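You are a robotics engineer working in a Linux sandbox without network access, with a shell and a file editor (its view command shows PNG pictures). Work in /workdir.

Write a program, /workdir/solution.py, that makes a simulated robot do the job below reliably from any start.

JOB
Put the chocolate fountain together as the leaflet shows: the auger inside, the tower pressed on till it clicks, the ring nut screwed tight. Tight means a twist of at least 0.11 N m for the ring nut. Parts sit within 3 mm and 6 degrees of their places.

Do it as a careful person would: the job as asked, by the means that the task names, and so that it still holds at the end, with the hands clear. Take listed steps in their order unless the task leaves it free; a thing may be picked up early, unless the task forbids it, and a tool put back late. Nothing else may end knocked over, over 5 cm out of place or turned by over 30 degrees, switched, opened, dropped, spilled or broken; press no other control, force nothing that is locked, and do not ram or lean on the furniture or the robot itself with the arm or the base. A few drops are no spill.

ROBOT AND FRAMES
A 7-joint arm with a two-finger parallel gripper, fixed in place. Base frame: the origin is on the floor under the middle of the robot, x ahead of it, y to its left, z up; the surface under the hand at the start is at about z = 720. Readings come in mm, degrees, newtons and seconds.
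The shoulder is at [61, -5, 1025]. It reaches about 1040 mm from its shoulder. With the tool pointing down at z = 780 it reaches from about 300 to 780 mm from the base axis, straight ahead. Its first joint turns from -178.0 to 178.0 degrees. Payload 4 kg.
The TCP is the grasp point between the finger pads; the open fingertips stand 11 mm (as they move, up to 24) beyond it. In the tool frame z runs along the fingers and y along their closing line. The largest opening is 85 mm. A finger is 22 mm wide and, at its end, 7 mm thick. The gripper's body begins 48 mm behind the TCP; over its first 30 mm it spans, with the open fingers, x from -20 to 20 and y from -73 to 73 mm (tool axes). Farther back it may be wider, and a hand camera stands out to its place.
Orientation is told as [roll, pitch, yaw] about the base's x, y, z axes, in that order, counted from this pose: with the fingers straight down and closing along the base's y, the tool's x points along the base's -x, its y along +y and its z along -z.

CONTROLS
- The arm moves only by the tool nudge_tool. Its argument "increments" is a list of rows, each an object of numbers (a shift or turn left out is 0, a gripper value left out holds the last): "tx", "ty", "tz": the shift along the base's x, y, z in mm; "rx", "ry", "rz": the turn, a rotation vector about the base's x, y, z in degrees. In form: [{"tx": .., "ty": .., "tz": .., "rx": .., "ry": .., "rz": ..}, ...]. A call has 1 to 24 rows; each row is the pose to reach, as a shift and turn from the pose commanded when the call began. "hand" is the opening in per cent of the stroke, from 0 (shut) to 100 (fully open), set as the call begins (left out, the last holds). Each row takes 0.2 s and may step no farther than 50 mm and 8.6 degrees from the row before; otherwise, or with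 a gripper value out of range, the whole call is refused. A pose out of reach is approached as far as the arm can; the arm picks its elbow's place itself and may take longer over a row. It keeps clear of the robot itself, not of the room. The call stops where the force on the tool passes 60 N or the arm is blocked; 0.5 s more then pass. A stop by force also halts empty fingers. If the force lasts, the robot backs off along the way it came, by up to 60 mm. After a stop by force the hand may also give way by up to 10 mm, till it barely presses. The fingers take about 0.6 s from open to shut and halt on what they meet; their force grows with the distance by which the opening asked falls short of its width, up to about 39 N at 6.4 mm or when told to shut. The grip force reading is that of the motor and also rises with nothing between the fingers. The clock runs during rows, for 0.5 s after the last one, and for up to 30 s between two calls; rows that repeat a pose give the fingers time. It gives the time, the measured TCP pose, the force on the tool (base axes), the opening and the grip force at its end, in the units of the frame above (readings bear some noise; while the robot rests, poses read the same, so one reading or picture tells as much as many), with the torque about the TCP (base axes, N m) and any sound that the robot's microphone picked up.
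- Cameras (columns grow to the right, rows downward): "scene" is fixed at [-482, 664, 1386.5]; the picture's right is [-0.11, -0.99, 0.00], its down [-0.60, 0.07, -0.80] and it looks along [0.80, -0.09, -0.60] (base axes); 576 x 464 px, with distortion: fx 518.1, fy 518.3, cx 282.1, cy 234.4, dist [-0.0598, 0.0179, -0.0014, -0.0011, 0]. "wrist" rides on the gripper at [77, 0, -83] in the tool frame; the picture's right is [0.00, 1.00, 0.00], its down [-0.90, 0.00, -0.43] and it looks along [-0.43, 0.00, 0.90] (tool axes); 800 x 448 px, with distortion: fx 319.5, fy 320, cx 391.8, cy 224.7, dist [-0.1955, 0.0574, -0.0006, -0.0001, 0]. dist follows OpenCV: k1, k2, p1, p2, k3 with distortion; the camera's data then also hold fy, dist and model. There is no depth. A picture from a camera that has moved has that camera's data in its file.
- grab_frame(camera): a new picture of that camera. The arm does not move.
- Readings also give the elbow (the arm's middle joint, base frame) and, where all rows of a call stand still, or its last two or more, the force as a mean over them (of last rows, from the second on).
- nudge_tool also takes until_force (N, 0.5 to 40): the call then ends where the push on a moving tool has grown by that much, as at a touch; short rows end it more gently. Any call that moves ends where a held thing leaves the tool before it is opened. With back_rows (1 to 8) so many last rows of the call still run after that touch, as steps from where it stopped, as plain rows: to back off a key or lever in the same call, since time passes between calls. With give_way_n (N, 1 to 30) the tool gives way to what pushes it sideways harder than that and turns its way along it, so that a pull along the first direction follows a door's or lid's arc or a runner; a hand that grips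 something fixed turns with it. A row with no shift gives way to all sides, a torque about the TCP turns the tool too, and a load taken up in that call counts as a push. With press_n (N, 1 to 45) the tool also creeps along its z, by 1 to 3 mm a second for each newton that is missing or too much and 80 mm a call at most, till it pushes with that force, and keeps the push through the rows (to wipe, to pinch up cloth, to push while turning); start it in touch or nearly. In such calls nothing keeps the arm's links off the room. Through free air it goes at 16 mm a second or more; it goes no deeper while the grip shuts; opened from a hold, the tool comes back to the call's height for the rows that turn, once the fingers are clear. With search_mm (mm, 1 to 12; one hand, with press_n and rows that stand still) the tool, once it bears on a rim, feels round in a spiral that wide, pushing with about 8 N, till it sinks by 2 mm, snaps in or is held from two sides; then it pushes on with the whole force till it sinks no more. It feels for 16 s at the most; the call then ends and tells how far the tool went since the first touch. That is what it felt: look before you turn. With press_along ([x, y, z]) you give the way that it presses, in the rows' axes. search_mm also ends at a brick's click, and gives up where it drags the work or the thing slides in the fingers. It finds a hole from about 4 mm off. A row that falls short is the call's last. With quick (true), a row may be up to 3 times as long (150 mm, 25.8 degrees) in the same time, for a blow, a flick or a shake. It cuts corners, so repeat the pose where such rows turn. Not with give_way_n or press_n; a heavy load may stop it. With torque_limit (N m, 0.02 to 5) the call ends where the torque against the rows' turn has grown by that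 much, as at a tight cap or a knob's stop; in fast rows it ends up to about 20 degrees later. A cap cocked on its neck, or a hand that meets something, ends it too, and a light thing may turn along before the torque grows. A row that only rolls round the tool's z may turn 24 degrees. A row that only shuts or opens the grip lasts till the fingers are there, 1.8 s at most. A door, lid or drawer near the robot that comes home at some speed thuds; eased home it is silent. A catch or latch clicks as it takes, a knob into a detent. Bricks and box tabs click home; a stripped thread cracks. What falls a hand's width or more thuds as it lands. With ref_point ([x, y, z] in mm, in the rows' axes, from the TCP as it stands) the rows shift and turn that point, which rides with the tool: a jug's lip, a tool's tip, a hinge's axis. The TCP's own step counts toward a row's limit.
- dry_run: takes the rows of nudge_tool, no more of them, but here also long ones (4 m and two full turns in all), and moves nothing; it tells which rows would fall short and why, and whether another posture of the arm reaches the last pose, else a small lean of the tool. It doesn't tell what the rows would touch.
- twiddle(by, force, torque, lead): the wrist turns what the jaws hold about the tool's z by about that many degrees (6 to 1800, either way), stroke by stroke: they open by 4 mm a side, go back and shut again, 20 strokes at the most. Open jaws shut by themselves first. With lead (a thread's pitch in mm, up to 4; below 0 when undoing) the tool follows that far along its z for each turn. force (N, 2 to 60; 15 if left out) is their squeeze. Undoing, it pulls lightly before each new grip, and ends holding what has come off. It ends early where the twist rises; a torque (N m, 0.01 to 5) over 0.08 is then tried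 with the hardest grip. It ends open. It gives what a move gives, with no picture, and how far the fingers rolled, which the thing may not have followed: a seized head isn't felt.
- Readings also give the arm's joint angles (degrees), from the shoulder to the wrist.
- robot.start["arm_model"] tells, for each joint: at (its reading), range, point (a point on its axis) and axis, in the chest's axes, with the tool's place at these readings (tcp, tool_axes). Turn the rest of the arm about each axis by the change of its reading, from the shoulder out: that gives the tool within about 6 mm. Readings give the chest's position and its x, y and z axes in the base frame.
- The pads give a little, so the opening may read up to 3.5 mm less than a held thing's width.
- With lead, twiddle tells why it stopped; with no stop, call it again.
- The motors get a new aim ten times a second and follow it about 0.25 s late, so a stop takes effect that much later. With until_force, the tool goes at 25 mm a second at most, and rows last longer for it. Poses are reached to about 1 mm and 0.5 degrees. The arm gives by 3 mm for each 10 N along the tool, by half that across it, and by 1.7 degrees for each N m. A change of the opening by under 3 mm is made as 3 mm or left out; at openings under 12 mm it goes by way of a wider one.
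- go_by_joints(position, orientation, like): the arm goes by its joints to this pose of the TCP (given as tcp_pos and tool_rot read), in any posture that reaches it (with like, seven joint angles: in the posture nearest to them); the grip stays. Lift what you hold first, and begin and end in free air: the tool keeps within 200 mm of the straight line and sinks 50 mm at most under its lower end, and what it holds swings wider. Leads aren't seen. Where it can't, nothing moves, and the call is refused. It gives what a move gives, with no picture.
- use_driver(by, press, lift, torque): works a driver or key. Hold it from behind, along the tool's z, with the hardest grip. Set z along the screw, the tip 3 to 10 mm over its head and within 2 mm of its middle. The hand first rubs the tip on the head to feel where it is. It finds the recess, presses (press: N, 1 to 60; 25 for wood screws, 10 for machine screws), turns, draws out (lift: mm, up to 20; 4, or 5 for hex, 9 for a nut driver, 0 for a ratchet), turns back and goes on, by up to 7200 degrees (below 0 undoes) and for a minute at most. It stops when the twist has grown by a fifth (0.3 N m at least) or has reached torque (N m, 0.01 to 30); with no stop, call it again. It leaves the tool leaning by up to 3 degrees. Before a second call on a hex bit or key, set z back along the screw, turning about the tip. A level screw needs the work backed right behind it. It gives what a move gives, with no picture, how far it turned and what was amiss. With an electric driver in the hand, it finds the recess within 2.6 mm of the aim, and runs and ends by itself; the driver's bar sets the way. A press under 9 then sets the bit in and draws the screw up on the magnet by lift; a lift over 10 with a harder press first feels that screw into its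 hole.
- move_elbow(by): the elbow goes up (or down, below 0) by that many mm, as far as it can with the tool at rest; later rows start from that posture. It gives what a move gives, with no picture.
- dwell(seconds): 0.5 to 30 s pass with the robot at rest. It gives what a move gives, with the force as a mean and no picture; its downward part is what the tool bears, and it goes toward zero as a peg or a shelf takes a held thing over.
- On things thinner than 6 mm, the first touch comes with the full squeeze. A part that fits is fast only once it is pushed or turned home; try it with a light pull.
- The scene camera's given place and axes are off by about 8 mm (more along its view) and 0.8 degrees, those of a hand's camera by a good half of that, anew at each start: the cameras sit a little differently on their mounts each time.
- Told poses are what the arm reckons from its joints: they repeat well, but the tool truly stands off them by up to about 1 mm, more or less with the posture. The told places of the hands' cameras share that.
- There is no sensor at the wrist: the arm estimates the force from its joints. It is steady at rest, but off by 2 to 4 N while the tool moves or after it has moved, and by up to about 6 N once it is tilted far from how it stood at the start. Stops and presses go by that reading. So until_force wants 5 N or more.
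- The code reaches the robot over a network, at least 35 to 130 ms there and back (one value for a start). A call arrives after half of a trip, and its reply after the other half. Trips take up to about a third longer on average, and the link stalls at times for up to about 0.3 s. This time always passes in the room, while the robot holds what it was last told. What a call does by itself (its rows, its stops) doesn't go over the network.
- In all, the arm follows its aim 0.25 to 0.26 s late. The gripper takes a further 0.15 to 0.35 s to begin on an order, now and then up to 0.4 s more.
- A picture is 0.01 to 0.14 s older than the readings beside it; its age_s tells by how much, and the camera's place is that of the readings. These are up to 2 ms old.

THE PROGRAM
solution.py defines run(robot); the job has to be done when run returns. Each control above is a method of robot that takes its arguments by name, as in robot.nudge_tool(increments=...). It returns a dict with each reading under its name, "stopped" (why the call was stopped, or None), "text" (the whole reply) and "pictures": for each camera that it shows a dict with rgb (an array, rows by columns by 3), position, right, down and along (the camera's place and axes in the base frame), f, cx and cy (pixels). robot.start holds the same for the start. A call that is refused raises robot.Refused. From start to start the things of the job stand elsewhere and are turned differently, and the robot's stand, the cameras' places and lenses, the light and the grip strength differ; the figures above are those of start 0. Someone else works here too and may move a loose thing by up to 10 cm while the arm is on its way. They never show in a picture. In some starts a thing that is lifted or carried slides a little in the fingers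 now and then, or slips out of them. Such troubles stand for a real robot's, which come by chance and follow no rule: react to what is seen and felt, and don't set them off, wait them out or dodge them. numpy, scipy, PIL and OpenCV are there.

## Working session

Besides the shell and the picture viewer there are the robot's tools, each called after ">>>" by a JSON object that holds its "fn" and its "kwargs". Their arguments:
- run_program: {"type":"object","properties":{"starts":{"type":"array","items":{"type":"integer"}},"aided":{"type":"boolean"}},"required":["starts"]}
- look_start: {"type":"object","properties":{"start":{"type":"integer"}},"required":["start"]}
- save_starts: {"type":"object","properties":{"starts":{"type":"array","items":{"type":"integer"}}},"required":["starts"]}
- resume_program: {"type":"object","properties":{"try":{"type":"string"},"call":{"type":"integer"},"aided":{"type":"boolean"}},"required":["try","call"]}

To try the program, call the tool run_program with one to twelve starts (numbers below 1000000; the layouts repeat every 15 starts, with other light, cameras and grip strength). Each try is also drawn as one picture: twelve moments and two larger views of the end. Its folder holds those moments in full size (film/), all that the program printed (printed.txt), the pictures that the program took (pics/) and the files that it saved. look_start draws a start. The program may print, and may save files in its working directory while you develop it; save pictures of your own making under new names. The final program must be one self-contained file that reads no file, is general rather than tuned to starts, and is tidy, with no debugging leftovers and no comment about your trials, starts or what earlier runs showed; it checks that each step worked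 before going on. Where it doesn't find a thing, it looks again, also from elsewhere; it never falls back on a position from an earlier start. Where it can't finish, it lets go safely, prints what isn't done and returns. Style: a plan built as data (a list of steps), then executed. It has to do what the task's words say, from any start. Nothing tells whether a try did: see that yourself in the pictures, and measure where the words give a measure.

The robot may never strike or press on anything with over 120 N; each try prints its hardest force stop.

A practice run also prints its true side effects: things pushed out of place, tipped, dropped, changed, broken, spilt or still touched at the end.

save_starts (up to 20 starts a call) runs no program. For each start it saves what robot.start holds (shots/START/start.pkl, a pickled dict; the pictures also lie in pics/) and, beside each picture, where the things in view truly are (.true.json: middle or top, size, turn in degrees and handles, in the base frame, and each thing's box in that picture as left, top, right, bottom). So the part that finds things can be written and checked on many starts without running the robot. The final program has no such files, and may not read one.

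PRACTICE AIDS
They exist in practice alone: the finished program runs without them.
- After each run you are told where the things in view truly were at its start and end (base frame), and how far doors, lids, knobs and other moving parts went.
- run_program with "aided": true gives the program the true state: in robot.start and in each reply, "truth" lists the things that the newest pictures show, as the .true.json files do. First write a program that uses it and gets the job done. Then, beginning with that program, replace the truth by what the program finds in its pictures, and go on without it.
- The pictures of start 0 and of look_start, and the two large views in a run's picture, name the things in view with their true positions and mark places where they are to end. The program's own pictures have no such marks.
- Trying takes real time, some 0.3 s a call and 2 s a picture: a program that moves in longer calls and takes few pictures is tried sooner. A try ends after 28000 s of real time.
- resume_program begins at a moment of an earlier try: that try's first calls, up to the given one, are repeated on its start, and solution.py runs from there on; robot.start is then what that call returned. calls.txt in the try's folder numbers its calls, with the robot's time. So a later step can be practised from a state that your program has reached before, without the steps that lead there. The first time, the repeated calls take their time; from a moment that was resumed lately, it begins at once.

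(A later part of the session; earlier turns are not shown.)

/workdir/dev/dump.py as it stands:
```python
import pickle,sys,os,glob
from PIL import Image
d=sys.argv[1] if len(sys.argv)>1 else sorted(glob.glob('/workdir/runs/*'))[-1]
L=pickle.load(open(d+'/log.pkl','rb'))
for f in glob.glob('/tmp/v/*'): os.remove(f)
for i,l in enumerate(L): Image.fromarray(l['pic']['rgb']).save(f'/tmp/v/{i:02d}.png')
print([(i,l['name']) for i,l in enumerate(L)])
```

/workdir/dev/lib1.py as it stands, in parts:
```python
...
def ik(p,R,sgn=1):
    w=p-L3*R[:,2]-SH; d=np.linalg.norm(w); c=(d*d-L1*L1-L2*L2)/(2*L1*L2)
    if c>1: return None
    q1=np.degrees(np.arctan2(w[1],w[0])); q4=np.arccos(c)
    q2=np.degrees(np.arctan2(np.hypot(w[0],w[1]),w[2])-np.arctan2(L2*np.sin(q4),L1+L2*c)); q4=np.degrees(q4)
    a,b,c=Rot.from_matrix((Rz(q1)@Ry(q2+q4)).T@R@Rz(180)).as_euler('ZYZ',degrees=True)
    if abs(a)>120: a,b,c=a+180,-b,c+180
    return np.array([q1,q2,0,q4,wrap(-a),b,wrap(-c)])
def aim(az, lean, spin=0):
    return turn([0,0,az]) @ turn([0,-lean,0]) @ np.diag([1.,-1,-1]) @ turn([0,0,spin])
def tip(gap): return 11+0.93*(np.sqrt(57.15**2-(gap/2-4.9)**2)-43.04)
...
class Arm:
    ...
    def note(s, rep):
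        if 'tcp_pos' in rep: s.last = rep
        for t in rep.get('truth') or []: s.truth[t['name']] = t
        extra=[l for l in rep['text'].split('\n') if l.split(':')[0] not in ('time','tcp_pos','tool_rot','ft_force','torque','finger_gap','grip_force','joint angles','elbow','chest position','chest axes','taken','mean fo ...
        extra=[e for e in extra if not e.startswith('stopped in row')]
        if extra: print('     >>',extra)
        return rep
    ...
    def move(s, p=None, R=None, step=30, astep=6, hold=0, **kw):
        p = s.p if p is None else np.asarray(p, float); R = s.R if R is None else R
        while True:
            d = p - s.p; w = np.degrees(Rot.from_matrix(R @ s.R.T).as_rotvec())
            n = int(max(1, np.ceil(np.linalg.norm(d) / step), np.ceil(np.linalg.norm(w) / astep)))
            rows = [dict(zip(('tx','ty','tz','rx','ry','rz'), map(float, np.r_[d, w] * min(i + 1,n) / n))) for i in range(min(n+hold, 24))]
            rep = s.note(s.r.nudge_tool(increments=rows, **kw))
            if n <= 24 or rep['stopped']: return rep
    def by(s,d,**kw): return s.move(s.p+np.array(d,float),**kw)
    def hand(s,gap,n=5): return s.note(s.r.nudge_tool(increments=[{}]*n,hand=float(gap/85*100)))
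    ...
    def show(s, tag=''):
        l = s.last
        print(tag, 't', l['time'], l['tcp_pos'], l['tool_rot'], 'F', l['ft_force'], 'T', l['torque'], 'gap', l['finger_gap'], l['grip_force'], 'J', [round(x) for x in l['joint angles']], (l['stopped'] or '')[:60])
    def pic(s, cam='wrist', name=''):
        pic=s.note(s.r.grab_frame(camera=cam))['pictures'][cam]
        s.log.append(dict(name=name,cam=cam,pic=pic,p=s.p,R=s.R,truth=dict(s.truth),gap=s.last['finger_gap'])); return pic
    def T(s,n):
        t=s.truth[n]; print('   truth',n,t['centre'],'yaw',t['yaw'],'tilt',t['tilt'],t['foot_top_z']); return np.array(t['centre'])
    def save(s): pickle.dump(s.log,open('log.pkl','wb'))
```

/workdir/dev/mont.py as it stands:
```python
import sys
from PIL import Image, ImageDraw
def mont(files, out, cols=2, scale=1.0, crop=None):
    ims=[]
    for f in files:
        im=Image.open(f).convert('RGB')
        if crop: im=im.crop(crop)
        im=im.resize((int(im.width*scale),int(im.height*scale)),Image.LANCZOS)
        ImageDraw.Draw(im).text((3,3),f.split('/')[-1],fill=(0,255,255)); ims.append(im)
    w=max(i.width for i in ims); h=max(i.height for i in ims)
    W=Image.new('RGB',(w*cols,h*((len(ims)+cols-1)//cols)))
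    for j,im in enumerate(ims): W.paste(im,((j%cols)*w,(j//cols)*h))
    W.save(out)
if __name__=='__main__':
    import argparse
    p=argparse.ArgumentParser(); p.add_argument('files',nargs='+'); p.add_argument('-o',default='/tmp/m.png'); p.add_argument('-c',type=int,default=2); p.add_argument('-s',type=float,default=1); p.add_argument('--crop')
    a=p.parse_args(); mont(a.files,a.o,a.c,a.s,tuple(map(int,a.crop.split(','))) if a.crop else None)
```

>>> {"fn": "resume_program", "kwargs": {"try": "007_start1", "call": 132, "aided": true}}

```text
start 1: the program ran to its end; ended at 332 s after 93 calls; force stops 0; side effects: none; picture: runs/008_start1/film.png
truly, at the start (base frame, mm): crown middle [440.0, 479.0, 731.0], turned 151.0 degrees; fountain bowl middle [625.0, 425.0, 745.0], turned -90.0 degrees; auger middle [670.0, 70.0, 787.0], turned -90.0 degrees; large tier middle [468.0, -52.0, 739.0], turned -83.0 degrees; medium tier middle [495.0, 340.0, 739.0], turned -90.0 degrees; small tier middle [451.0, 143.0, 739.0], turned -25.0 degrees; fountain tower middle [677.0, -75.0, 748.0], turned 3.0 degrees; ring nut middle [738.0, 179.0, 735.0], turned -97.0 degrees; fountain base middle [625.0, 220.0, 763.0], turned -90.0 degrees; chocolate fountain kit board middle [580.0, 220.0, 730.0], turned -90.0 degrees
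truly, at the end (base frame, mm): crown middle [624.0, 220.0, 912.0], turned 151.0 degrees; fountain bowl middle [626.0, 221.0, 797.0], turned -89.0 degrees; auger middle [625.0, 220.0, 847.0], turned -91.0 degrees; large tier middle [624.0, 220.0, 834.0], turned -91.0 degrees; medium tier middle [626.0, 220.0, 860.0], turned -90.0 degrees; small tier middle [625.0, 220.0, 886.0], turned -25.0 degrees; fountain tower middle [625.0, 220.0, 854.0], turned -118.0 degrees; ring nut middle [739.0, 179.0, 735.0], turned -97.0 degrees; fountain base middle [625.0, 220.0, 763.0], turned -90.0 degrees; chocolate fountain kit board middle [580.0, 220.0, 730.0], turned -90.0 degrees; chocolate fountain leaflet middle [924.0, 194.0, 853.0], turned -99.0 degrees
451.0, 143.0, 739.0] yaw -25.0 tilt 0 [726.0, 753.0]
at t 283.3 [448.3, 142.3, 769.0] [0.0, 14.9, -160.0] F [-1.3, 0.1, 1.2] T [-0.04, -0.19, -0.28] gap 58.7 0.0 J [20, 35, 0, 128, 0, 2, 0] 
closed t 285.3 [447.9, 142.3, 769.1] [0.2, 15.0, -159.9] F [-0.2, 0.5, 3.5] T [-0.17, -0.23, -0.34] gap 41.6 30.8 J [20, 35, 0, 128, 0, 2, 0] 
   truth small tier [450.0, 142.0, 799.0] yaw -25.0 tilt 0 [786.0, 813.0]
   truth small tier [451.0, 143.0, 959.0] yaw -25.0 tilt 0 [946.0, 973.0]
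   truth small tier [625.0, 219.0, 959.0] yaw -25.0 tilt 0 [945.0, 972.0]
   truth small tier [625.0, 221.0, 945.0] yaw -25.0 tilt 0 [931.0, 959.0]
over t 293.0 [622.0, 219.7, 974.5] [0.0, 15.0, -160.0] F [-1.2, 0.9, 0.7] T [0.0, -0.05, -0.3] gap 41.6 30.5 J [21, 33, 0, 77, 1, 55, -2] 
down t 298.1 [622.3, 218.6, 915.2] [0.1, 15.0, -160.0] F [-1.0, 1.5, 4.2] T [-0.52, 0.0, -0.32] gap 41.6 30.6 J [21, 36, 0, 83, 1, 46, -2] 
down t 299.4 [622.4, 218.6, 915.2] [0.0, 15.0, -160.0] F [-0.3, 1.3, 1.3] T [-0.36, -0.08, -0.19] gap 41.6 30.5 J [21, 36, 0, 83, 1, 46, -2] stopped in row 3: the force on the tool changed by as much a
   truth small tier [625.0, 220.0, 886.0] yaw -25.0 tilt 0 [872.0, 900.0]
   truth small tier [625.0, 220.0, 886.0] yaw -25.0 tilt 0 [872.0, 899.0]
   truth crown [440.0, 479.0, 731.0] yaw 151.0 tilt 0 [726.0, 736.0]
crown [ 53.66  53.48   0.    81.59   6.82  35.95 -28.87]
   truth crown [440.0, 479.0, 731.0] yaw 151.0 tilt 0 [726.0, 736.0]
at t 313.7 [438.7, 478.4, 748.1] [-0.1, 9.9, -150.1] F [-1.5, 1.5, 1.5] T [-0.26, -0.36, -0.36] gap 73.7 0.1 J [54, 54, 0, 81, 6, 36, -28] 
closed t 315.6 [438.0, 478.3, 748.0] [0.1, 10.3, -150.0] F [-1.2, 0.8, -0.3] T [-0.07, -0.15, -0.25] gap 56.8 31.3 J [54, 53, 1, 82, 6, 36, -28] 
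   truth crown [440.0, 479.0, 791.0] yaw 151.0 tilt 0 [786.0, 796.0]
   truth crown [440.0, 479.0, 951.0] yaw 151.0 tilt 0 [946.0, 956.0]
   truth crown [626.0, 220.0, 951.0] yaw 151.0 tilt 0 [946.0, 956.0]
   truth crown [625.0, 220.0, 937.0] yaw 151.0 tilt 0 [932.0, 942.0]
over t 324.1 [622.9, 218.9, 953.7] [-0.2, 10.1, -150.0] F [-0.9, 0.1, 0.5] T [-0.01, -0.01, -0.22] gap 56.8 31.0 J [19, 37, -3, 72, 0, 61, 9] 
down t 327.7 [623.2, 219.2, 929.3] [-0.2, 10.1, -150.0] F [-1.5, 0.3, 1.2] T [-0.04, -0.11, -0.29] gap 56.8 30.5 J [19, 38, -3, 74, 0, 58, 9] stopped in row 8: the force on the tool changed by as much a
   truth crown [625.0, 220.0, 912.0] yaw 151.0 tilt 0 [907.0, 918.0]
   truth crown [624.0, 220.0, 912.0] yaw 151.0 tilt 0 [907.0, 917.0]
```

```bash
cd /workdir; head -32 $(ls -d runs/* | tail -1)/printed.txt | cut -c1-200; python3 dev/dump.py
```

```text
   truth large tier [468.0, -52.0, 739.0] yaw -83.0 tilt 0 [725.0, 754.0]
large tier [-39.21  54.73   0.   106.08 -53.17  57.87 159.27]
   truth large tier [468.0, -52.0, 739.0] yaw -83.0 tilt 0 [725.0, 754.0]
at t 215.8 [465.6, -60.4, 764.5] [-0.2, 48.0, -105.2] F [0.2, 2.2, -1.0] T [-0.13, 0.23, -0.35] gap 67.1 0.0 J [-42, 55, -4, 106, -50, 55, 157] 
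closed t 217.8 [465.6, -60.5, 764.6] [-0.1, 48.0, -105.1] F [0.5, 2.5, -1.4] T [-0.14, 0.17, -0.42] gap 50.4 30.7 J [-42, 55, -4, 106, -50, 55, 157] 
   truth large tier [468.0, -52.0, 800.0] yaw -83.0 tilt 0 [786.0, 814.0]
   truth large tier [468.0, -53.0, 959.0] yaw -83.0 tilt 0 [945.0, 973.0]
   truth large tier [625.0, 221.0, 959.0] yaw -83.0 tilt 0 [945.0, 973.0]
   truth large tier [625.0, 219.0, 946.0] yaw -83.0 tilt 0 [932.0, 960.0]
over t 226.3 [622.9, 210.8, 970.5] [-0.1, 48.0, -105.1] F [0.2, 1.4, -1.6] T [-0.16, 0.05, -0.38] gap 50.4 30.8 J [-8, 37, -10, 90, -53, 54, 108] 
down t 233.2 [622.9, 213.1, 883.0] [0.2, 48.2, -104.7] F [-0.7, 3.1, -2.3] T [-0.08, -0.3, -0.49] gap 50.4 30.3 J [-9, 45, -12, 94, -59, 45, 121] stopped in row 24: the force on the tool changed by as
   truth large tier [625.0, 221.0, 858.0] yaw -84.0 tilt 6 [836.0, 881.0]
   truth large tier [624.0, 220.0, 834.0] yaw -91.0 tilt 0 [820.0, 847.0]
   truth medium tier [495.0, 340.0, 739.0] yaw -90.0 tilt 0 [726.0, 753.0]
medium tier [ 39.43  44.16   0.   101.65   7.28  19.53 -15.98]
   truth medium tier [495.0, 340.0, 739.0] yaw -90.0 tilt 0 [726.0, 753.0]
at t 251.9 [492.0, 338.7, 767.5] [0.4, 14.9, -149.6] F [-0.5, 1.3, -0.7] T [-0.2, -0.03, -0.35] gap 63.1 0.1 J [41, 44, 2, 102, 4, 20, -13] 
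closed t 254.1 [492.2, 338.6, 767.6] [0.4, 14.9, -150.0] F [-0.3, 1.2, 0.1] T [-0.14, -0.1, -0.38] gap 46.9 30.9 J [41, 44, 2, 102, 4, 20, -13] 
   truth medium tier [496.0, 340.0, 800.0] yaw -90.0 tilt 0 [786.0, 813.0]
   truth medium tier [495.0, 340.0, 960.0] yaw -90.0 tilt 0 [946.0, 973.0]
   truth medium tier [625.0, 220.0, 960.0] yaw -90.0 tilt 0 [946.0, 973.0]
   truth medium tier [625.0, 220.0, 945.0] yaw -90.0 tilt 0 [931.0, 958.0]
over t 261.6 [622.5, 218.4, 972.8] [0.4, 15.1, -150.0] F [-1.3, 1.0, -0.3] T [-0.04, -0.16, -0.19] gap 46.9 30.8 J [19, 33, -1, 77, -2, 55, 11] 
down t 267.9 [622.9, 218.8, 888.3] [0.4, 15.2, -150.0] F [-2.3, 0.3, 4.4] T [-0.07, -0.2, -0.38] gap 46.9 30.6 J [19, 38, -1, 85, -2, 42, 11] 
down t 269.3 [622.9, 218.8, 888.4] [0.4, 15.1, -150.0] F [-2.5, -0.1, 1.0] T [-0.12, -0.24, -0.23] gap 46.9 31.1 J [19, 38, -1, 85, -2, 42, 11] stopped in row 3: the force on the tool changed by as mu
   truth medium tier [626.0, 220.0, 860.0] yaw -90.0 tilt 0 [846.0, 874.0]
   truth medium tier [626.0, 220.0, 860.0] yaw -90.0 tilt 0 [846.0, 873.0]
   truth small tier [451.0, 143.0, 739.0] yaw -25.0 tilt 0 [726.0, 753.0]
small tier [ 20.11  35.25   0.   128.1    1.     1.64  -1.11]
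   truth small tier [451.0, 143.0, 739.0] yaw -25.0 tilt 0 [726.0, 753.0]
at t 283.3 [448.3, 142.3, 769.0] [0.0, 14.9, -160.0] F [-1.3, 0.1, 1.2] T [-0.04, -0.19, -0.28] gap 58.7 0.0 J [20, 35, 0, 128, 0, 2, 0] 
closed t 285.3 [447.9, 142.3, 769.1] [0.2, 15.0, -159.9] F [-0.2, 0.5, 3.5] T [-0.17, -0.23, -0.34] gap 41.6 30.8 J [20, 35, 0, 128, 0, 2, 0] 
[(0, ''), (1, 'tower on'), (2, 'large tier pre'), (3, 'large tier held'), (4, ''), (5, ''), (6, 'large tier over'), (7, 'large tier down'), (8, 'large tier free'), (9, 'medium tier pre'), (10, 'medium tier held'), (11, ''), (12, ''), (13, 'medium tier over'), (14, 'medium tier down'), (15, 'medium tier free'), (16, 'small tier pre'), (17, 'small tier held'), (18, ''), (19, ''), (20, 'small tier over'), (21, 'small tier down'), (22, 'small tier free'), (23, 'crown pre'), (24, 'crown held'), (25, ''), (26, ''), (27, 'crown over'), (28, 'crown down'), (29, 'crown free')]
```

```bash
cd /workdir; python3 dev/mont.py /tmp/v/{06,07,13,14,27,29}.png -c 3 -s 1.35 --crop 190,60,590,448
```

```text
(no output)
```

View /tmp/m.png

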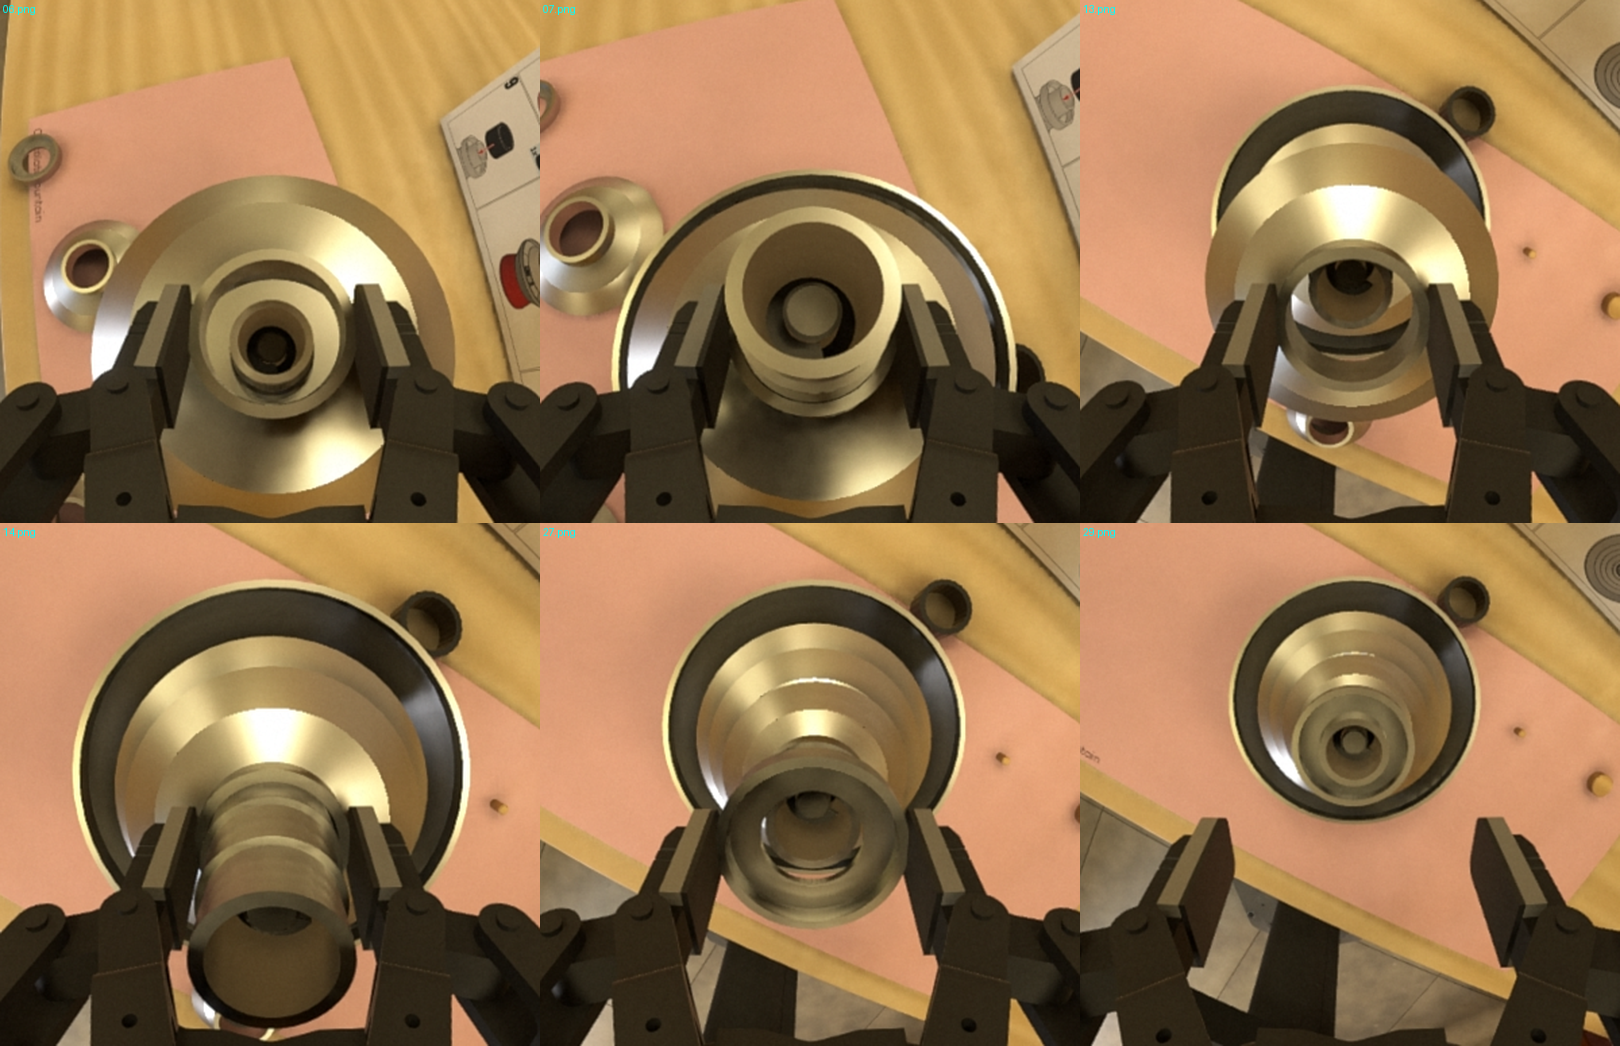

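```bash
cd /workdir; tail -1 runs/008_start1/calls.txt; cat dev/lib1.py > solution.py; cat >> solution.py <<'EOF'
def run(robot):
    a = Arm(robot)
    B=np.array([625,220,726.]); n='ring nut'
    a.pic(); C=a.T(n); R=aim(-20,-2)
    g=np.array([C[0],C[1],C[2]+11-13+tip(40)]); print(ik(g,R))
    a.move([700,170,980],aim(-20,8)); a.move([g[0],g[1],880],aim(-20,2)); a.hand(60); a.move(g+Z*40,R,step=10,until_force=8,hold=2); a.pic(); a.move(g,R,step=5,until_force=8,hold=2); a.show('at'); a.hand(0); a.show('closed')
    a.by([0,0,40],step=8); a.pic(name='held'); a.T(n)
    a.move([725,150,880]); a.move([600,60,860],aim(0,0)); a.by([0,0,-95],step=10); a.by([0,0,-25],step=1.5,until_force=6); a.show('set'); a.pic(); a.T(n); a.hand(60); a.by([0,0,30]); a.pic(); C=a.T(n)
    R=aim(10,0); g=np.array([C[0],C[1],748-13+tip(40)]); a.move(g+Z*30,R); a.move(g,R,step=5,hold=3,until_force=8); a.hand(0); a.show('closed')
    a.by([0,0,215]); a.pic(name='held'); C=a.T(n)
    a.by([*(B-C)[:2],0],hold=2); a.pic(); C=a.T(n)
    a.by([*(B-C)[:2],932+11-C[2]],step=10,hold=3); a.pic(name='over'); C=a.T(n); a.show('over')
    a.by([0,0,-20],step=1,until_force=6); a.show('down'); a.pic(name='down'); a.T(n)
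    for i in range(3):
        rep=a.note(robot.twiddle(by=720,force=20,torque=0.2,lead=2)); a.show('twiddle'); print(rep.keys()) if i==0 else 0; a.pic(); a.T(n)
        if rep['stopped']: break
    a.save()
EOF
```

```text
225 331.9 s grab_frame
```

>>> {"fn": "resume_program", "kwargs": {"try": "008_start1", "call": 225, "aided": true}}

```text
start 1: the program ran to its end; ended at 382 s after 31 calls; force stops 0; side effects: fountain nut is still touched; picture: runs/009_start1/film.png
truly, at the start (base frame, mm): crown middle [440.0, 479.0, 731.0], turned 151.0 degrees; fountain bowl middle [625.0, 425.0, 745.0], turned -90.0 degrees; auger middle [670.0, 70.0, 787.0], turned -90.0 degrees; large tier middle [468.0, -52.0, 739.0], turned -83.0 degrees; medium tier middle [495.0, 340.0, 739.0], turned -90.0 degrees; small tier middle [451.0, 143.0, 739.0], turned -25.0 degrees; fountain tower middle [677.0, -75.0, 748.0], turned 3.0 degrees; ring nut middle [738.0, 179.0, 735.0], turned -97.0 degrees; fountain base middle [625.0, 220.0, 763.0], turned -90.0 degrees; chocolate fountain kit board middle [580.0, 220.0, 730.0], turned -90.0 degrees
truly, at the end (base frame, mm): crown middle [624.0, 221.0, 912.0], turned 150.0 degrees; fountain bowl middle [626.0, 221.0, 797.0], turned -89.0 degrees; large tier middle [624.0, 221.0, 834.0], turned -93.0 degrees; medium tier middle [626.0, 221.0, 860.0], turned -92.0 degrees; small tier middle [625.0, 221.0, 886.0], turned -27.0 degrees; fountain tower middle [625.0, 221.0, 854.0], turned -120.0 degrees; ring nut middle [625.0, 222.0, 927.0], turned 162.0 degrees; fountain base middle [625.0, 220.0, 763.0], turned -90.0 degrees; chocolate fountain kit board middle [580.0, 220.0, 730.0], turned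 -90.0 degrees; chocolate fountain leaflet middle [924.0, 194.0, 853.0], turned -99.0 degrees
   truth ring nut [739.0, 179.0, 735.0] yaw -97.0 tilt 13 [719.0, 751.0]
[ 14.27  74.46   0.    28.99  -1.15  78.21 -34.02]
at t 344.9 [739.2, 179.3, 755.4] [0.2, -1.8, 160.1] F [-0.8, -0.7, -0.5] T [0.17, -0.13, -0.26] gap 60.1 0.0 J [16, 74, 8, 29, -8, 78, -32] 
closed t 347.0 [739.4, 179.1, 756.2] [0.2, -1.8, 160.1] F [0.5, -0.7, -0.8] T [0.18, -0.08, -0.32] gap 39.2 30.7 J [16, 74, 8, 29, -8, 78, -32] 
   truth ring nut [738.0, 179.0, 775.0] yaw -95.0 tilt 14 [759.0, 791.0]
set t 356.4 [600.7, 60.0, 761.2] [-0.1, -0.2, -179.9] F [-1.7, 1.4, 1.1] T [-0.38, -0.3, -0.1] gap 39.2 29.6 J [8, 50, 2, 85, -3, 45, -4] stopped in row 7: the force on the tool changed by as much a
   truth ring nut [600.0, 60.0, 741.0] yaw -75.0 tilt 12 [726.0, 756.0]
   truth ring nut [598.0, 59.0, 737.0] yaw -77.0 tilt 0 [726.0, 748.0]
closed t 364.7 [598.4, 59.1, 758.0] [0.0, -0.1, -169.9] F [0.2, -1.0, -0.1] T [0.32, -0.01, -0.18] gap 40.0 30.5 J [6, 50, 0, 86, 0, 44, 4] 
   truth ring nut [597.0, 59.0, 953.0] yaw -76.0 tilt 0 [942.0, 964.0]
   truth ring nut [625.0, 220.0, 952.0] yaw -77.0 tilt 0 [941.0, 963.0]
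   truth ring nut [625.0, 220.0, 943.0] yaw -77.0 tilt 0 [932.0, 954.0]
over t 370.6 [626.0, 220.2, 963.9] [-0.1, 0.0, -170.0] F [0.1, 1.1, 0.5] T [-0.09, 0.01, -0.22] gap 40.0 30.7 J [21, 45, -1, 54, 0, 81, -11] 
down t 375.4 [626.1, 220.4, 948.5] [0.0, 0.0, -170.0] F [-0.2, 0.0, 0.2] T [-0.03, -0.04, -0.21] gap 40.0 30.3 J [21, 45, -1, 56, 0, 79, -11] stopped in row 20: the force on the tool changed by as much 
   truth ring nut [625.0, 220.0, 927.0] yaw -76.0 tilt 0 [916.0, 939.0]
     >> ['heard: pop', 'fingers rolled: 122.0', 'strokes: 2', 'stopped: it has come off its thread and is still held']
twiddle t 381.9 [624.6, 220.5, 947.6] [0.0, 0.2, 68.3] F [0.6, -1.2, 0.1] T [0.12, -0.03, -0.26] gap 40.0 30.5 J [32, 46, 26, 57, -19, 80, -122] it has come off its thread and is still held
dict_keys(['stopped', 'text', 'time', 'tcp_pos', 'tool_rot', 'ft_force', 'torque', 'finger_gap', 'grip_force', 'joint angles', 'elbow', 'chest position', 'chest axes', 'heard', 'stops so far', 'fingers rolled', 'strokes', 'truth', 'pictures'])
   truth ring nut [625.0, 222.0, 927.0] yaw 162.0 tilt 0 [916.0, 938.0]
```

```bash
cd /workdir; tail -5 runs/009_start1/calls.txt; cat dev/lib1.py > solution.py; cat >> solution.py <<'EOF'
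def run(robot):
    a = Arm(robot); n='ring nut'
    a.show('begin')
    a.note(robot.nudge_tool(increments=[{}]*4,press_n=6)); a.show('press'); a.pic(); a.T(n)
    for ang in (-30,-30,-30,-30,30,30,30,30,30,30,30,30):
        a.note(robot.nudge_tool(increments=[{'rz':ang*(i+1)/4} for i in range(4)],press_n=6,torque_limit=0.3)); a.show('turn %d'%ang); a.pic(); a.T(n)
    a.save()
EOF
```

```text
252 370.6 s grab_frame
253 375.4 s nudge_tool
254 375.5 s grab_frame
255 381.9 s twiddle
256 381.9 s grab_frame
```

>>> {"fn": "resume_program", "kwargs": {"try": "009_start1", "call": 254, "aided": true}}

```text
start 1: the program ran to its end; ended at 395 s after 26 calls; force stops 0; side effects: fountain nut is still touched; picture: runs/010_start1/film.png
truly, at the start (base frame, mm): crown middle [440.0, 479.0, 731.0], turned 151.0 degrees; fountain bowl middle [625.0, 425.0, 745.0], turned -90.0 degrees; auger middle [670.0, 70.0, 787.0], turned -90.0 degrees; large tier middle [468.0, -52.0, 739.0], turned -83.0 degrees; medium tier middle [495.0, 340.0, 739.0], turned -90.0 degrees; small tier middle [451.0, 143.0, 739.0], turned -25.0 degrees; fountain tower middle [677.0, -75.0, 748.0], turned 3.0 degrees; ring nut middle [738.0, 179.0, 735.0], turned -97.0 degrees; fountain base middle [625.0, 220.0, 763.0], turned -90.0 degrees; chocolate fountain kit board middle [580.0, 220.0, 730.0], turned -90.0 degrees
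truly, at the end (base frame, mm): crown middle [625.0, 220.0, 912.0], turned 151.0 degrees; fountain bowl middle [626.0, 221.0, 797.0], turned -89.0 degrees; large tier middle [625.0, 220.0, 834.0], turned -92.0 degrees; medium tier middle [627.0, 220.0, 860.0], turned -91.0 degrees; small tier middle [626.0, 220.0, 886.0], turned -25.0 degrees; fountain tower middle [626.0, 220.0, 854.0], turned -119.0 degrees; ring nut middle [627.0, 220.0, 927.0], turned 44.0 degrees; fountain base middle [625.0, 220.0, 763.0], turned -90.0 degrees; chocolate fountain kit board middle [580.0, 220.0, 730.0], turned -90.0 degrees; chocolate fountain leaflet middle [924.0, 194.0, 853.0], turned -99.0 degrees
38] 
   truth ring nut [625.0, 220.0, 927.0] yaw -106.0 tilt 0 [916.0, 938.0]
turn -30 t 379.8 [625.8, 219.8, 948.3] [0.1, 0.2, 129.9] F [-4.1, -0.4, 5.6] T [-0.15, -0.1, -0.18] gap 40.0 30.8 J [27, 45, 13, 57, -9, 79, -66] 
   truth ring nut [625.0, 220.0, 927.0] yaw -136.0 tilt 0 [916.0, 938.0]
     >> ['heard: pop']
turn -30 t 381.2 [625.9, 220.0, 947.8] [0.1, 0.2, 99.9] F [-2.4, 0.4, 6.4] T [0.05, 0.28, -0.18] gap 40.0 30.3 J [30, 46, 19, 57, -14, 80, -93] 
   truth ring nut [626.0, 221.0, 927.0] yaw -166.0 tilt 0 [916.0, 938.0]
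turn -30 t 382.6 [626.0, 220.1, 947.8] [0.3, 0.2, 70.1] F [-4.1, -0.4, 5.3] T [-0.02, -0.1, -0.08] gap 40.0 30.6 J [32, 47, 26, 56, -19, 81, -120] 
   truth ring nut [626.0, 221.0, 927.0] yaw 164.0 tilt 0 [915.0, 938.0]
turn 30 t 384.4 [625.8, 219.9, 947.8] [0.0, 0.0, 100.0] F [-0.7, 0.7, 7.3] T [-0.25, 0.29, -0.24] gap 40.0 31.0 J [29, 46, 19, 57, -14, 79, -93] 
   truth ring nut [626.0, 221.0, 927.0] yaw -166.0 tilt 0 [916.0, 938.0]
turn 30 t 385.9 [626.2, 220.0, 948.0] [-0.1, 0.0, 129.7] F [-1.5, 0.1, 4.0] T [-0.17, 0.05, -0.32] gap 40.0 30.3 J [26, 45, 12, 57, -9, 79, -66] 
   truth ring nut [626.0, 221.0, 927.0] yaw -137.0 tilt 0 [916.0, 938.0]
turn 30 t 387.3 [626.2, 220.3, 947.9] [-0.1, 0.2, 159.7] F [-0.8, -2.1, 6.9] T [0.16, 0.04, -0.27] gap 40.0 31.1 J [24, 45, 6, 56, -4, 78, -39] 
   truth ring nut [626.0, 221.0, 927.0] yaw -106.0 tilt 0 [916.0, 938.0]
turn 30 t 388.8 [626.4, 220.5, 948.1] [-0.1, 0.4, -170.0] F [-0.3, 0.1, 5.8] T [0.11, -0.05, -0.26] gap 40.0 31.1 J [21, 45, -1, 57, 1, 78, -12] 
   truth ring nut [626.0, 220.0, 927.0] yaw -76.0 tilt 0 [916.0, 938.0]
turn 30 t 390.2 [626.3, 220.6, 948.3] [-0.1, 0.4, -140.2] F [-1.0, 0.0, 5.5] T [-0.02, -0.09, -0.19] gap 40.0 30.7 J [18, 46, -8, 56, 5, 78, 16] 
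   truth ring nut [626.0, 221.0, 927.0] yaw -46.0 tilt 0 [916.0, 938.0]
turn 30 t 392.1 [625.9, 221.1, 948.3] [0.2, 0.5, -110.2] F [0.5, 0.1, 6.5] T [0.27, -0.04, -0.21] gap 40.0 30.9 J [15, 46, -14, 56, 10, 78, 43] 
   truth ring nut [626.0, 221.0, 927.0] yaw -16.0 tilt 0 [916.0, 938.0]
turn 30 t 393.5 [625.7, 221.7, 948.1] [0.2, 0.2, -80.3] F [-1.6, -0.3, 5.8] T [0.21, 0.11, -0.42] gap 40.0 30.9 J [12, 47, -21, 56, 15, 79, 70] 
   truth ring nut [626.0, 221.0, 927.0] yaw 13.0 tilt 0 [916.0, 938.0]
turn 30 t 394.9 [625.8, 221.2, 948.4] [0.2, 0.3, -50.0] F [-2.2, 1.2, 5.9] T [0.08, -0.05, -0.35] gap 40.0 30.5 J [10, 48, -27, 56, 20, 80, 98] 
   truth ring nut [627.0, 220.0, 927.0] yaw 44.0 tilt 0 [916.0, 938.0]
```

```bash
cd /workdir; head -12 $(ls -d runs/* | tail -1)/printed.txt | cut -c1-200
```

```text
begin t 375.5 [626.1, 220.4, 948.7] [0.0, 0.0, -170.0] F [0.0, 0.1, 0.5] T [-0.05, 0.0, -0.22] gap 40.0 31.1 J [21, 45, -1, 56, 0, 79, -11] 
press t 376.8 [626.1, 220.4, 948.7] [-0.1, 0.1, -170.1] F [-1.5, -0.6, 6.9] T [-0.07, 0.07, -0.23] gap 40.0 30.5 J [21, 45, -1, 56, 0, 78, -11] 
   truth ring nut [625.0, 220.0, 927.0] yaw -76.0 tilt 0 [916.0, 938.0]
turn -30 t 378.3 [626.0, 219.9, 948.6] [-0.1, 0.2, 160.2] F [-1.0, -0.1, 4.4] T [0.0, -0.08, -0.05] gap 40.0 30.7 J [24, 45, 6, 57, -4, 78, -38] 
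   truth ring nut [625.0, 220.0, 927.0] yaw -106.0 tilt 0 [916.0, 938.0]
turn -30 t 379.8 [625.8, 219.8, 948.3] [0.1, 0.2, 129.9] F [-4.1, -0.4, 5.6] T [-0.15, -0.1, -0.18] gap 40.0 30.8 J [27, 45, 13, 57, -9, 79, -66] 
   truth ring nut [625.0, 220.0, 927.0] yaw -136.0 tilt 0 [916.0, 938.0]
     >> ['heard: pop']
turn -30 t 381.2 [625.9, 220.0, 947.8] [0.1, 0.2, 99.9] F [-2.4, 0.4, 6.4] T [0.05, 0.28, -0.18] gap 40.0 30.3 J [30, 46, 19, 57, -14, 80, -93] 
   truth ring nut [626.0, 221.0, 927.0] yaw -166.0 tilt 0 [916.0, 938.0]
turn -30 t 382.6 [626.0, 220.1, 947.8] [0.3, 0.2, 70.1] F [-4.1, -0.4, 5.3] T [-0.02, -0.1, -0.08] gap 40.0 30.6 J [32, 47, 26, 56, -19, 81, -120] 
   truth ring nut [626.0, 221.0, 927.0] yaw 164.0 tilt 0 [915.0, 938.0]
```

```bash
cd /workdir; cat dev/lib1.py > solution.py; cat >> solution.py <<'EOF'
def run(robot):
    a = Arm(robot); n='ring nut'
    for i in range(8):
        rep=a.note(robot.twiddle(by=240,force=20,torque=0.2,lead=2.5)); a.show('twiddle'); a.pic(); a.T(n)
        if rep['stopped'] and 'come off' not in rep['stopped']: print(rep['text']); break
    a.T('fountain tower')
    a.save()
EOF
```

```text
(no output)
```

>>> {"fn": "resume_program", "kwargs": {"try": "009_start1", "call": 256, "aided": true}}

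```text
start 1: the program ran to its end; ended at 501 s after 12 calls; force stops 0; side effects: none; picture: runs/011_start1/film.png
truly, at the start (base frame, mm): crown middle [440.0, 479.0, 731.0], turned 151.0 degrees; fountain bowl middle [625.0, 425.0, 745.0], turned -90.0 degrees; auger middle [670.0, 70.0, 787.0], turned -90.0 degrees; large tier middle [468.0, -52.0, 739.0], turned -83.0 degrees; medium tier middle [495.0, 340.0, 739.0], turned -90.0 degrees; small tier middle [451.0, 143.0, 739.0], turned -25.0 degrees; fountain tower middle [677.0, -75.0, 748.0], turned 3.0 degrees; ring nut middle [738.0, 179.0, 735.0], turned -97.0 degrees; fountain base middle [625.0, 220.0, 763.0], turned -90.0 degrees; chocolate fountain kit board middle [580.0, 220.0, 730.0], turned -90.0 degrees
truly, at the end (base frame, mm): crown middle [624.0, 220.0, 912.0], turned 106.0 degrees; fountain bowl middle [626.0, 221.0, 797.0], turned -89.0 degrees; auger middle [625.0, 220.0, 847.0], turned -91.0 degrees; large tier middle [624.0, 220.0, 833.0], turned -137.0 degrees; medium tier middle [625.0, 220.0, 859.0], turned -136.0 degrees; small tier middle [624.0, 220.0, 885.0], turned -71.0 degrees; fountain tower middle [625.0, 220.0, 854.0], turned -164.0 degrees; ring nut middle [625.0, 220.0, 921.0], turned -165.0 degrees; fountain base middle [625.0, 220.0, 763.0], turned -90.0 degrees; chocolate fountain kit board middle [580.0, 220.0, 730.0], turned -90.0 degrees; chocolate fountain leaflet middle [924.0, 194.0, 853.0], turned -99.0 degrees
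     >> ['heard: snap', 'fingers rolled: 240.0', 'strokes: 3']
twiddle t 411.3 [624.4, 220.9, 946.0] [0.2, -0.2, -172.0] F [0.1, 0.6, -1.3] T [0.01, 0.12, -0.12] gap 58.7 0.1 J [21, 45, -1, 56, 1, 78, -14] 
   truth ring nut [625.0, 221.0, 925.0] yaw -79.0 tilt 0 [914.0, 936.0]
     >> ['heard: pop', 'fingers rolled: 60.0', 'strokes: 1', 'stopped: it has come off its thread and is still held']
twiddle t 416.4 [624.9, 220.9, 945.9] [0.1, 0.0, 127.9] F [-0.2, -0.2, -0.5] T [-0.08, -0.1, -0.12] gap 40.0 30.8 J [26, 45, 12, 57, -9, 79, -68] it has come off its thread and is still held
   truth ring nut [626.0, 220.0, 925.0] yaw -139.0 tilt 0 [914.0, 936.0]
     >> ['heard: snap', 'fingers rolled: 240.0', 'strokes: 3']
twiddle t 436.6 [624.7, 220.7, 945.1] [0.5, 0.3, 67.5] F [-0.9, 0.4, -0.9] T [-0.06, -0.12, -0.2] gap 58.7 0.1 J [32, 47, 25, 56, -18, 81, -123] 
   truth ring nut [625.0, 221.0, 924.0] yaw -19.0 tilt 0 [913.0, 935.0]
     >> ['fingers rolled: 240.0', 'strokes: 3']
twiddle t 466.9 [624.2, 220.2, 944.8] [0.4, -0.5, -172.2] F [0.6, 0.7, -2.1] T [0.07, 0.04, -0.22] gap 59.6 0.1 J [21, 46, -2, 56, 2, 79, -14] 
   truth ring nut [625.0, 220.0, 922.0] yaw 102.0 tilt 0 [911.0, 933.0]
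     >> ['fingers rolled: 240.0', 'strokes: 3']
twiddle t 488.2 [624.6, 220.4, 943.9] [1.1, 0.1, 127.8] F [-0.8, 0.2, -0.9] T [-0.01, -0.18, -0.17] gap 58.7 0.0 J [26, 46, 12, 56, -8, 80, -69] 
   truth ring nut [625.0, 220.0, 921.0] yaw -138.0 tilt 0 [910.0, 932.0]
     >> ['fingers rolled: 22.0', 'strokes: 2', 'stopped: the twist at the wrist rose to the torque asked for']
twiddle t 500.8 [624.7, 220.0, 943.8] [0.8, 0.5, 96.7] F [-0.8, 0.6, -0.4] T [-0.2, -0.16, -0.23] gap 59.6 0.0 J [29, 46, 18, 56, -13, 80, -97] the twist at the wrist rose to the torque asked for
   truth ring nut [625.0, 220.0, 921.0] yaw -165.0 tilt 0 [910.0, 932.0]
time: 500.8
tcp_pos: [624.7, 220.0, 943.8]
tool_rot: [0.8, 0.5, 96.7]
ft_force: [-0.8, 0.6, -0.4]
mean force: [-0.87, 0.51, -0.47]
torque: [-0.2, -0.16, -0.23]
finger_gap: 59.6
grip_force: 0.0
joint angles: [29.1, 46.4, 18.3, 56.1, -12.9, 80.1, -97.1]
elbow: [329.9, 144.1, 1312.8]
chest position: [0.0, 0.1, 1024.8]
chest axes: [[1.0, 0.0, 0.0], [0.0, 1.0, 0.0], [0.0, 0.0, 1.0]]
stops so far: 1, the hardest at 60 N
fingers rolled: 22.0
strokes: 2
stopped: the twist at the wrist rose to the torque asked for
   truth fountain tower [625.0, 220.0, 854.0] yaw -164.0 tilt 0 [781.0, 927.0]
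```

```bash
cd /workdir; python3 -c "
import pickle
for d in ('009','010','011'):
  for l in pickle.load(open(f'runs/{d}_start1/log.pkl','rb'))[-13 if d!='009' else -3:]:
    T=l['truth']; print(d,[(n[:10],T[n]['centre'],T[n]['yaw'],T[n]['tilt']) for n in ('fountain tower','ring nut') if n in T])
"
```

```text
009 [('fountain t', [625.0, 220.0, 854.0], -118.0, 0), ('ring nut', [625.0, 220.0, 943.0], -77.0, 0)]
009 [('fountain t', [625.0, 220.0, 854.0], -118.0, 0), ('ring nut', [625.0, 220.0, 927.0], -76.0, 0)]
009 [('fountain t', [625.0, 221.0, 854.0], -120.0, 0), ('ring nut', [625.0, 222.0, 927.0], 162.0, 0)]
010 [('fountain t', [625.0, 220.0, 854.0], -118.0, 0), ('ring nut', [625.0, 220.0, 927.0], -76.0, 0)]
010 [('fountain t', [625.0, 220.0, 854.0], -118.0, 0), ('ring nut', [625.0, 220.0, 927.0], -106.0, 0)]
010 [('fountain t', [625.0, 220.0, 854.0], -118.0, 0), ('ring nut', [625.0, 220.0, 927.0], -136.0, 0)]
010 [('fountain t', [626.0, 221.0, 854.0], -119.0, 0), ('ring nut', [626.0, 221.0, 927.0], -166.0, 0)]
010 [('fountain t', [626.0, 221.0, 854.0], -119.0, 0), ('ring nut', [626.0, 221.0, 927.0], 164.0, 0)]
010 [('fountain t', [626.0, 221.0, 854.0], -119.0, 0), ('ring nut', [626.0, 221.0, 927.0], -166.0, 0)]
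010 [('fountain t', [626.0, 221.0, 854.0], -119.0, 0), ('ring nut', [626.0, 221.0, 927.0], -137.0, 0)]
010 [('fountain t', [626.0, 221.0, 854.0], -119.0, 0), ('ring nut', [626.0, 221.0, 927.0], -106.0, 0)]
010 [('fountain t', [626.0, 221.0, 854.0], -119.0, 0), ('ring nut', [626.0, 220.0, 927.0], -76.0, 0)]
010 [('fountain t', [626.0, 221.0, 854.0], -119.0, 0), ('ring nut', [626.0, 221.0, 927.0], -46.0, 0)]
010 [('fountain t', [626.0, 221.0, 854.0], -119.0, 0), ('ring nut', [626.0, 221.0, 927.0], -16.0, 0)]
010 [('fountain t', [626.0, 221.0, 854.0], -119.0, 0), ('ring nut', [626.0, 221.0, 927.0], 13.0, 0)]
010 [('fountain t', [626.0, 220.0, 854.0], -119.0, 0), ('ring nut', [627.0, 220.0, 927.0], 44.0, 0)]
011 [('fountain t', [625.0, 221.0, 854.0], -120.0, 0), ('ring nut', [625.0, 221.0, 925.0], -79.0, 0)]
011 [('fountain t', [626.0, 220.0, 854.0], -131.0, 0), ('ring nut', [626.0, 220.0, 925.0], -139.0, 0)]
011 [('fountain t', [625.0, 221.0, 854.0], -160.0, 0), ('ring nut', [625.0, 221.0, 924.0], -19.0, 0)]
011 [('fountain t', [625.0, 220.0, 854.0], -163.0, 0), ('ring nut', [625.0, 220.0, 922.0], 102.0, 0)]
011 [('fountain t', [625.0, 220.0, 854.0], -163.0, 0), ('ring nut', [625.0, 220.0, 921.0], -138.0, 0)]
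011 [('fountain t', [625.0, 220.0, 854.0], -164.0, 0), ('ring nut', [625.0, 220.0, 921.0], -165.0, 0)]
```

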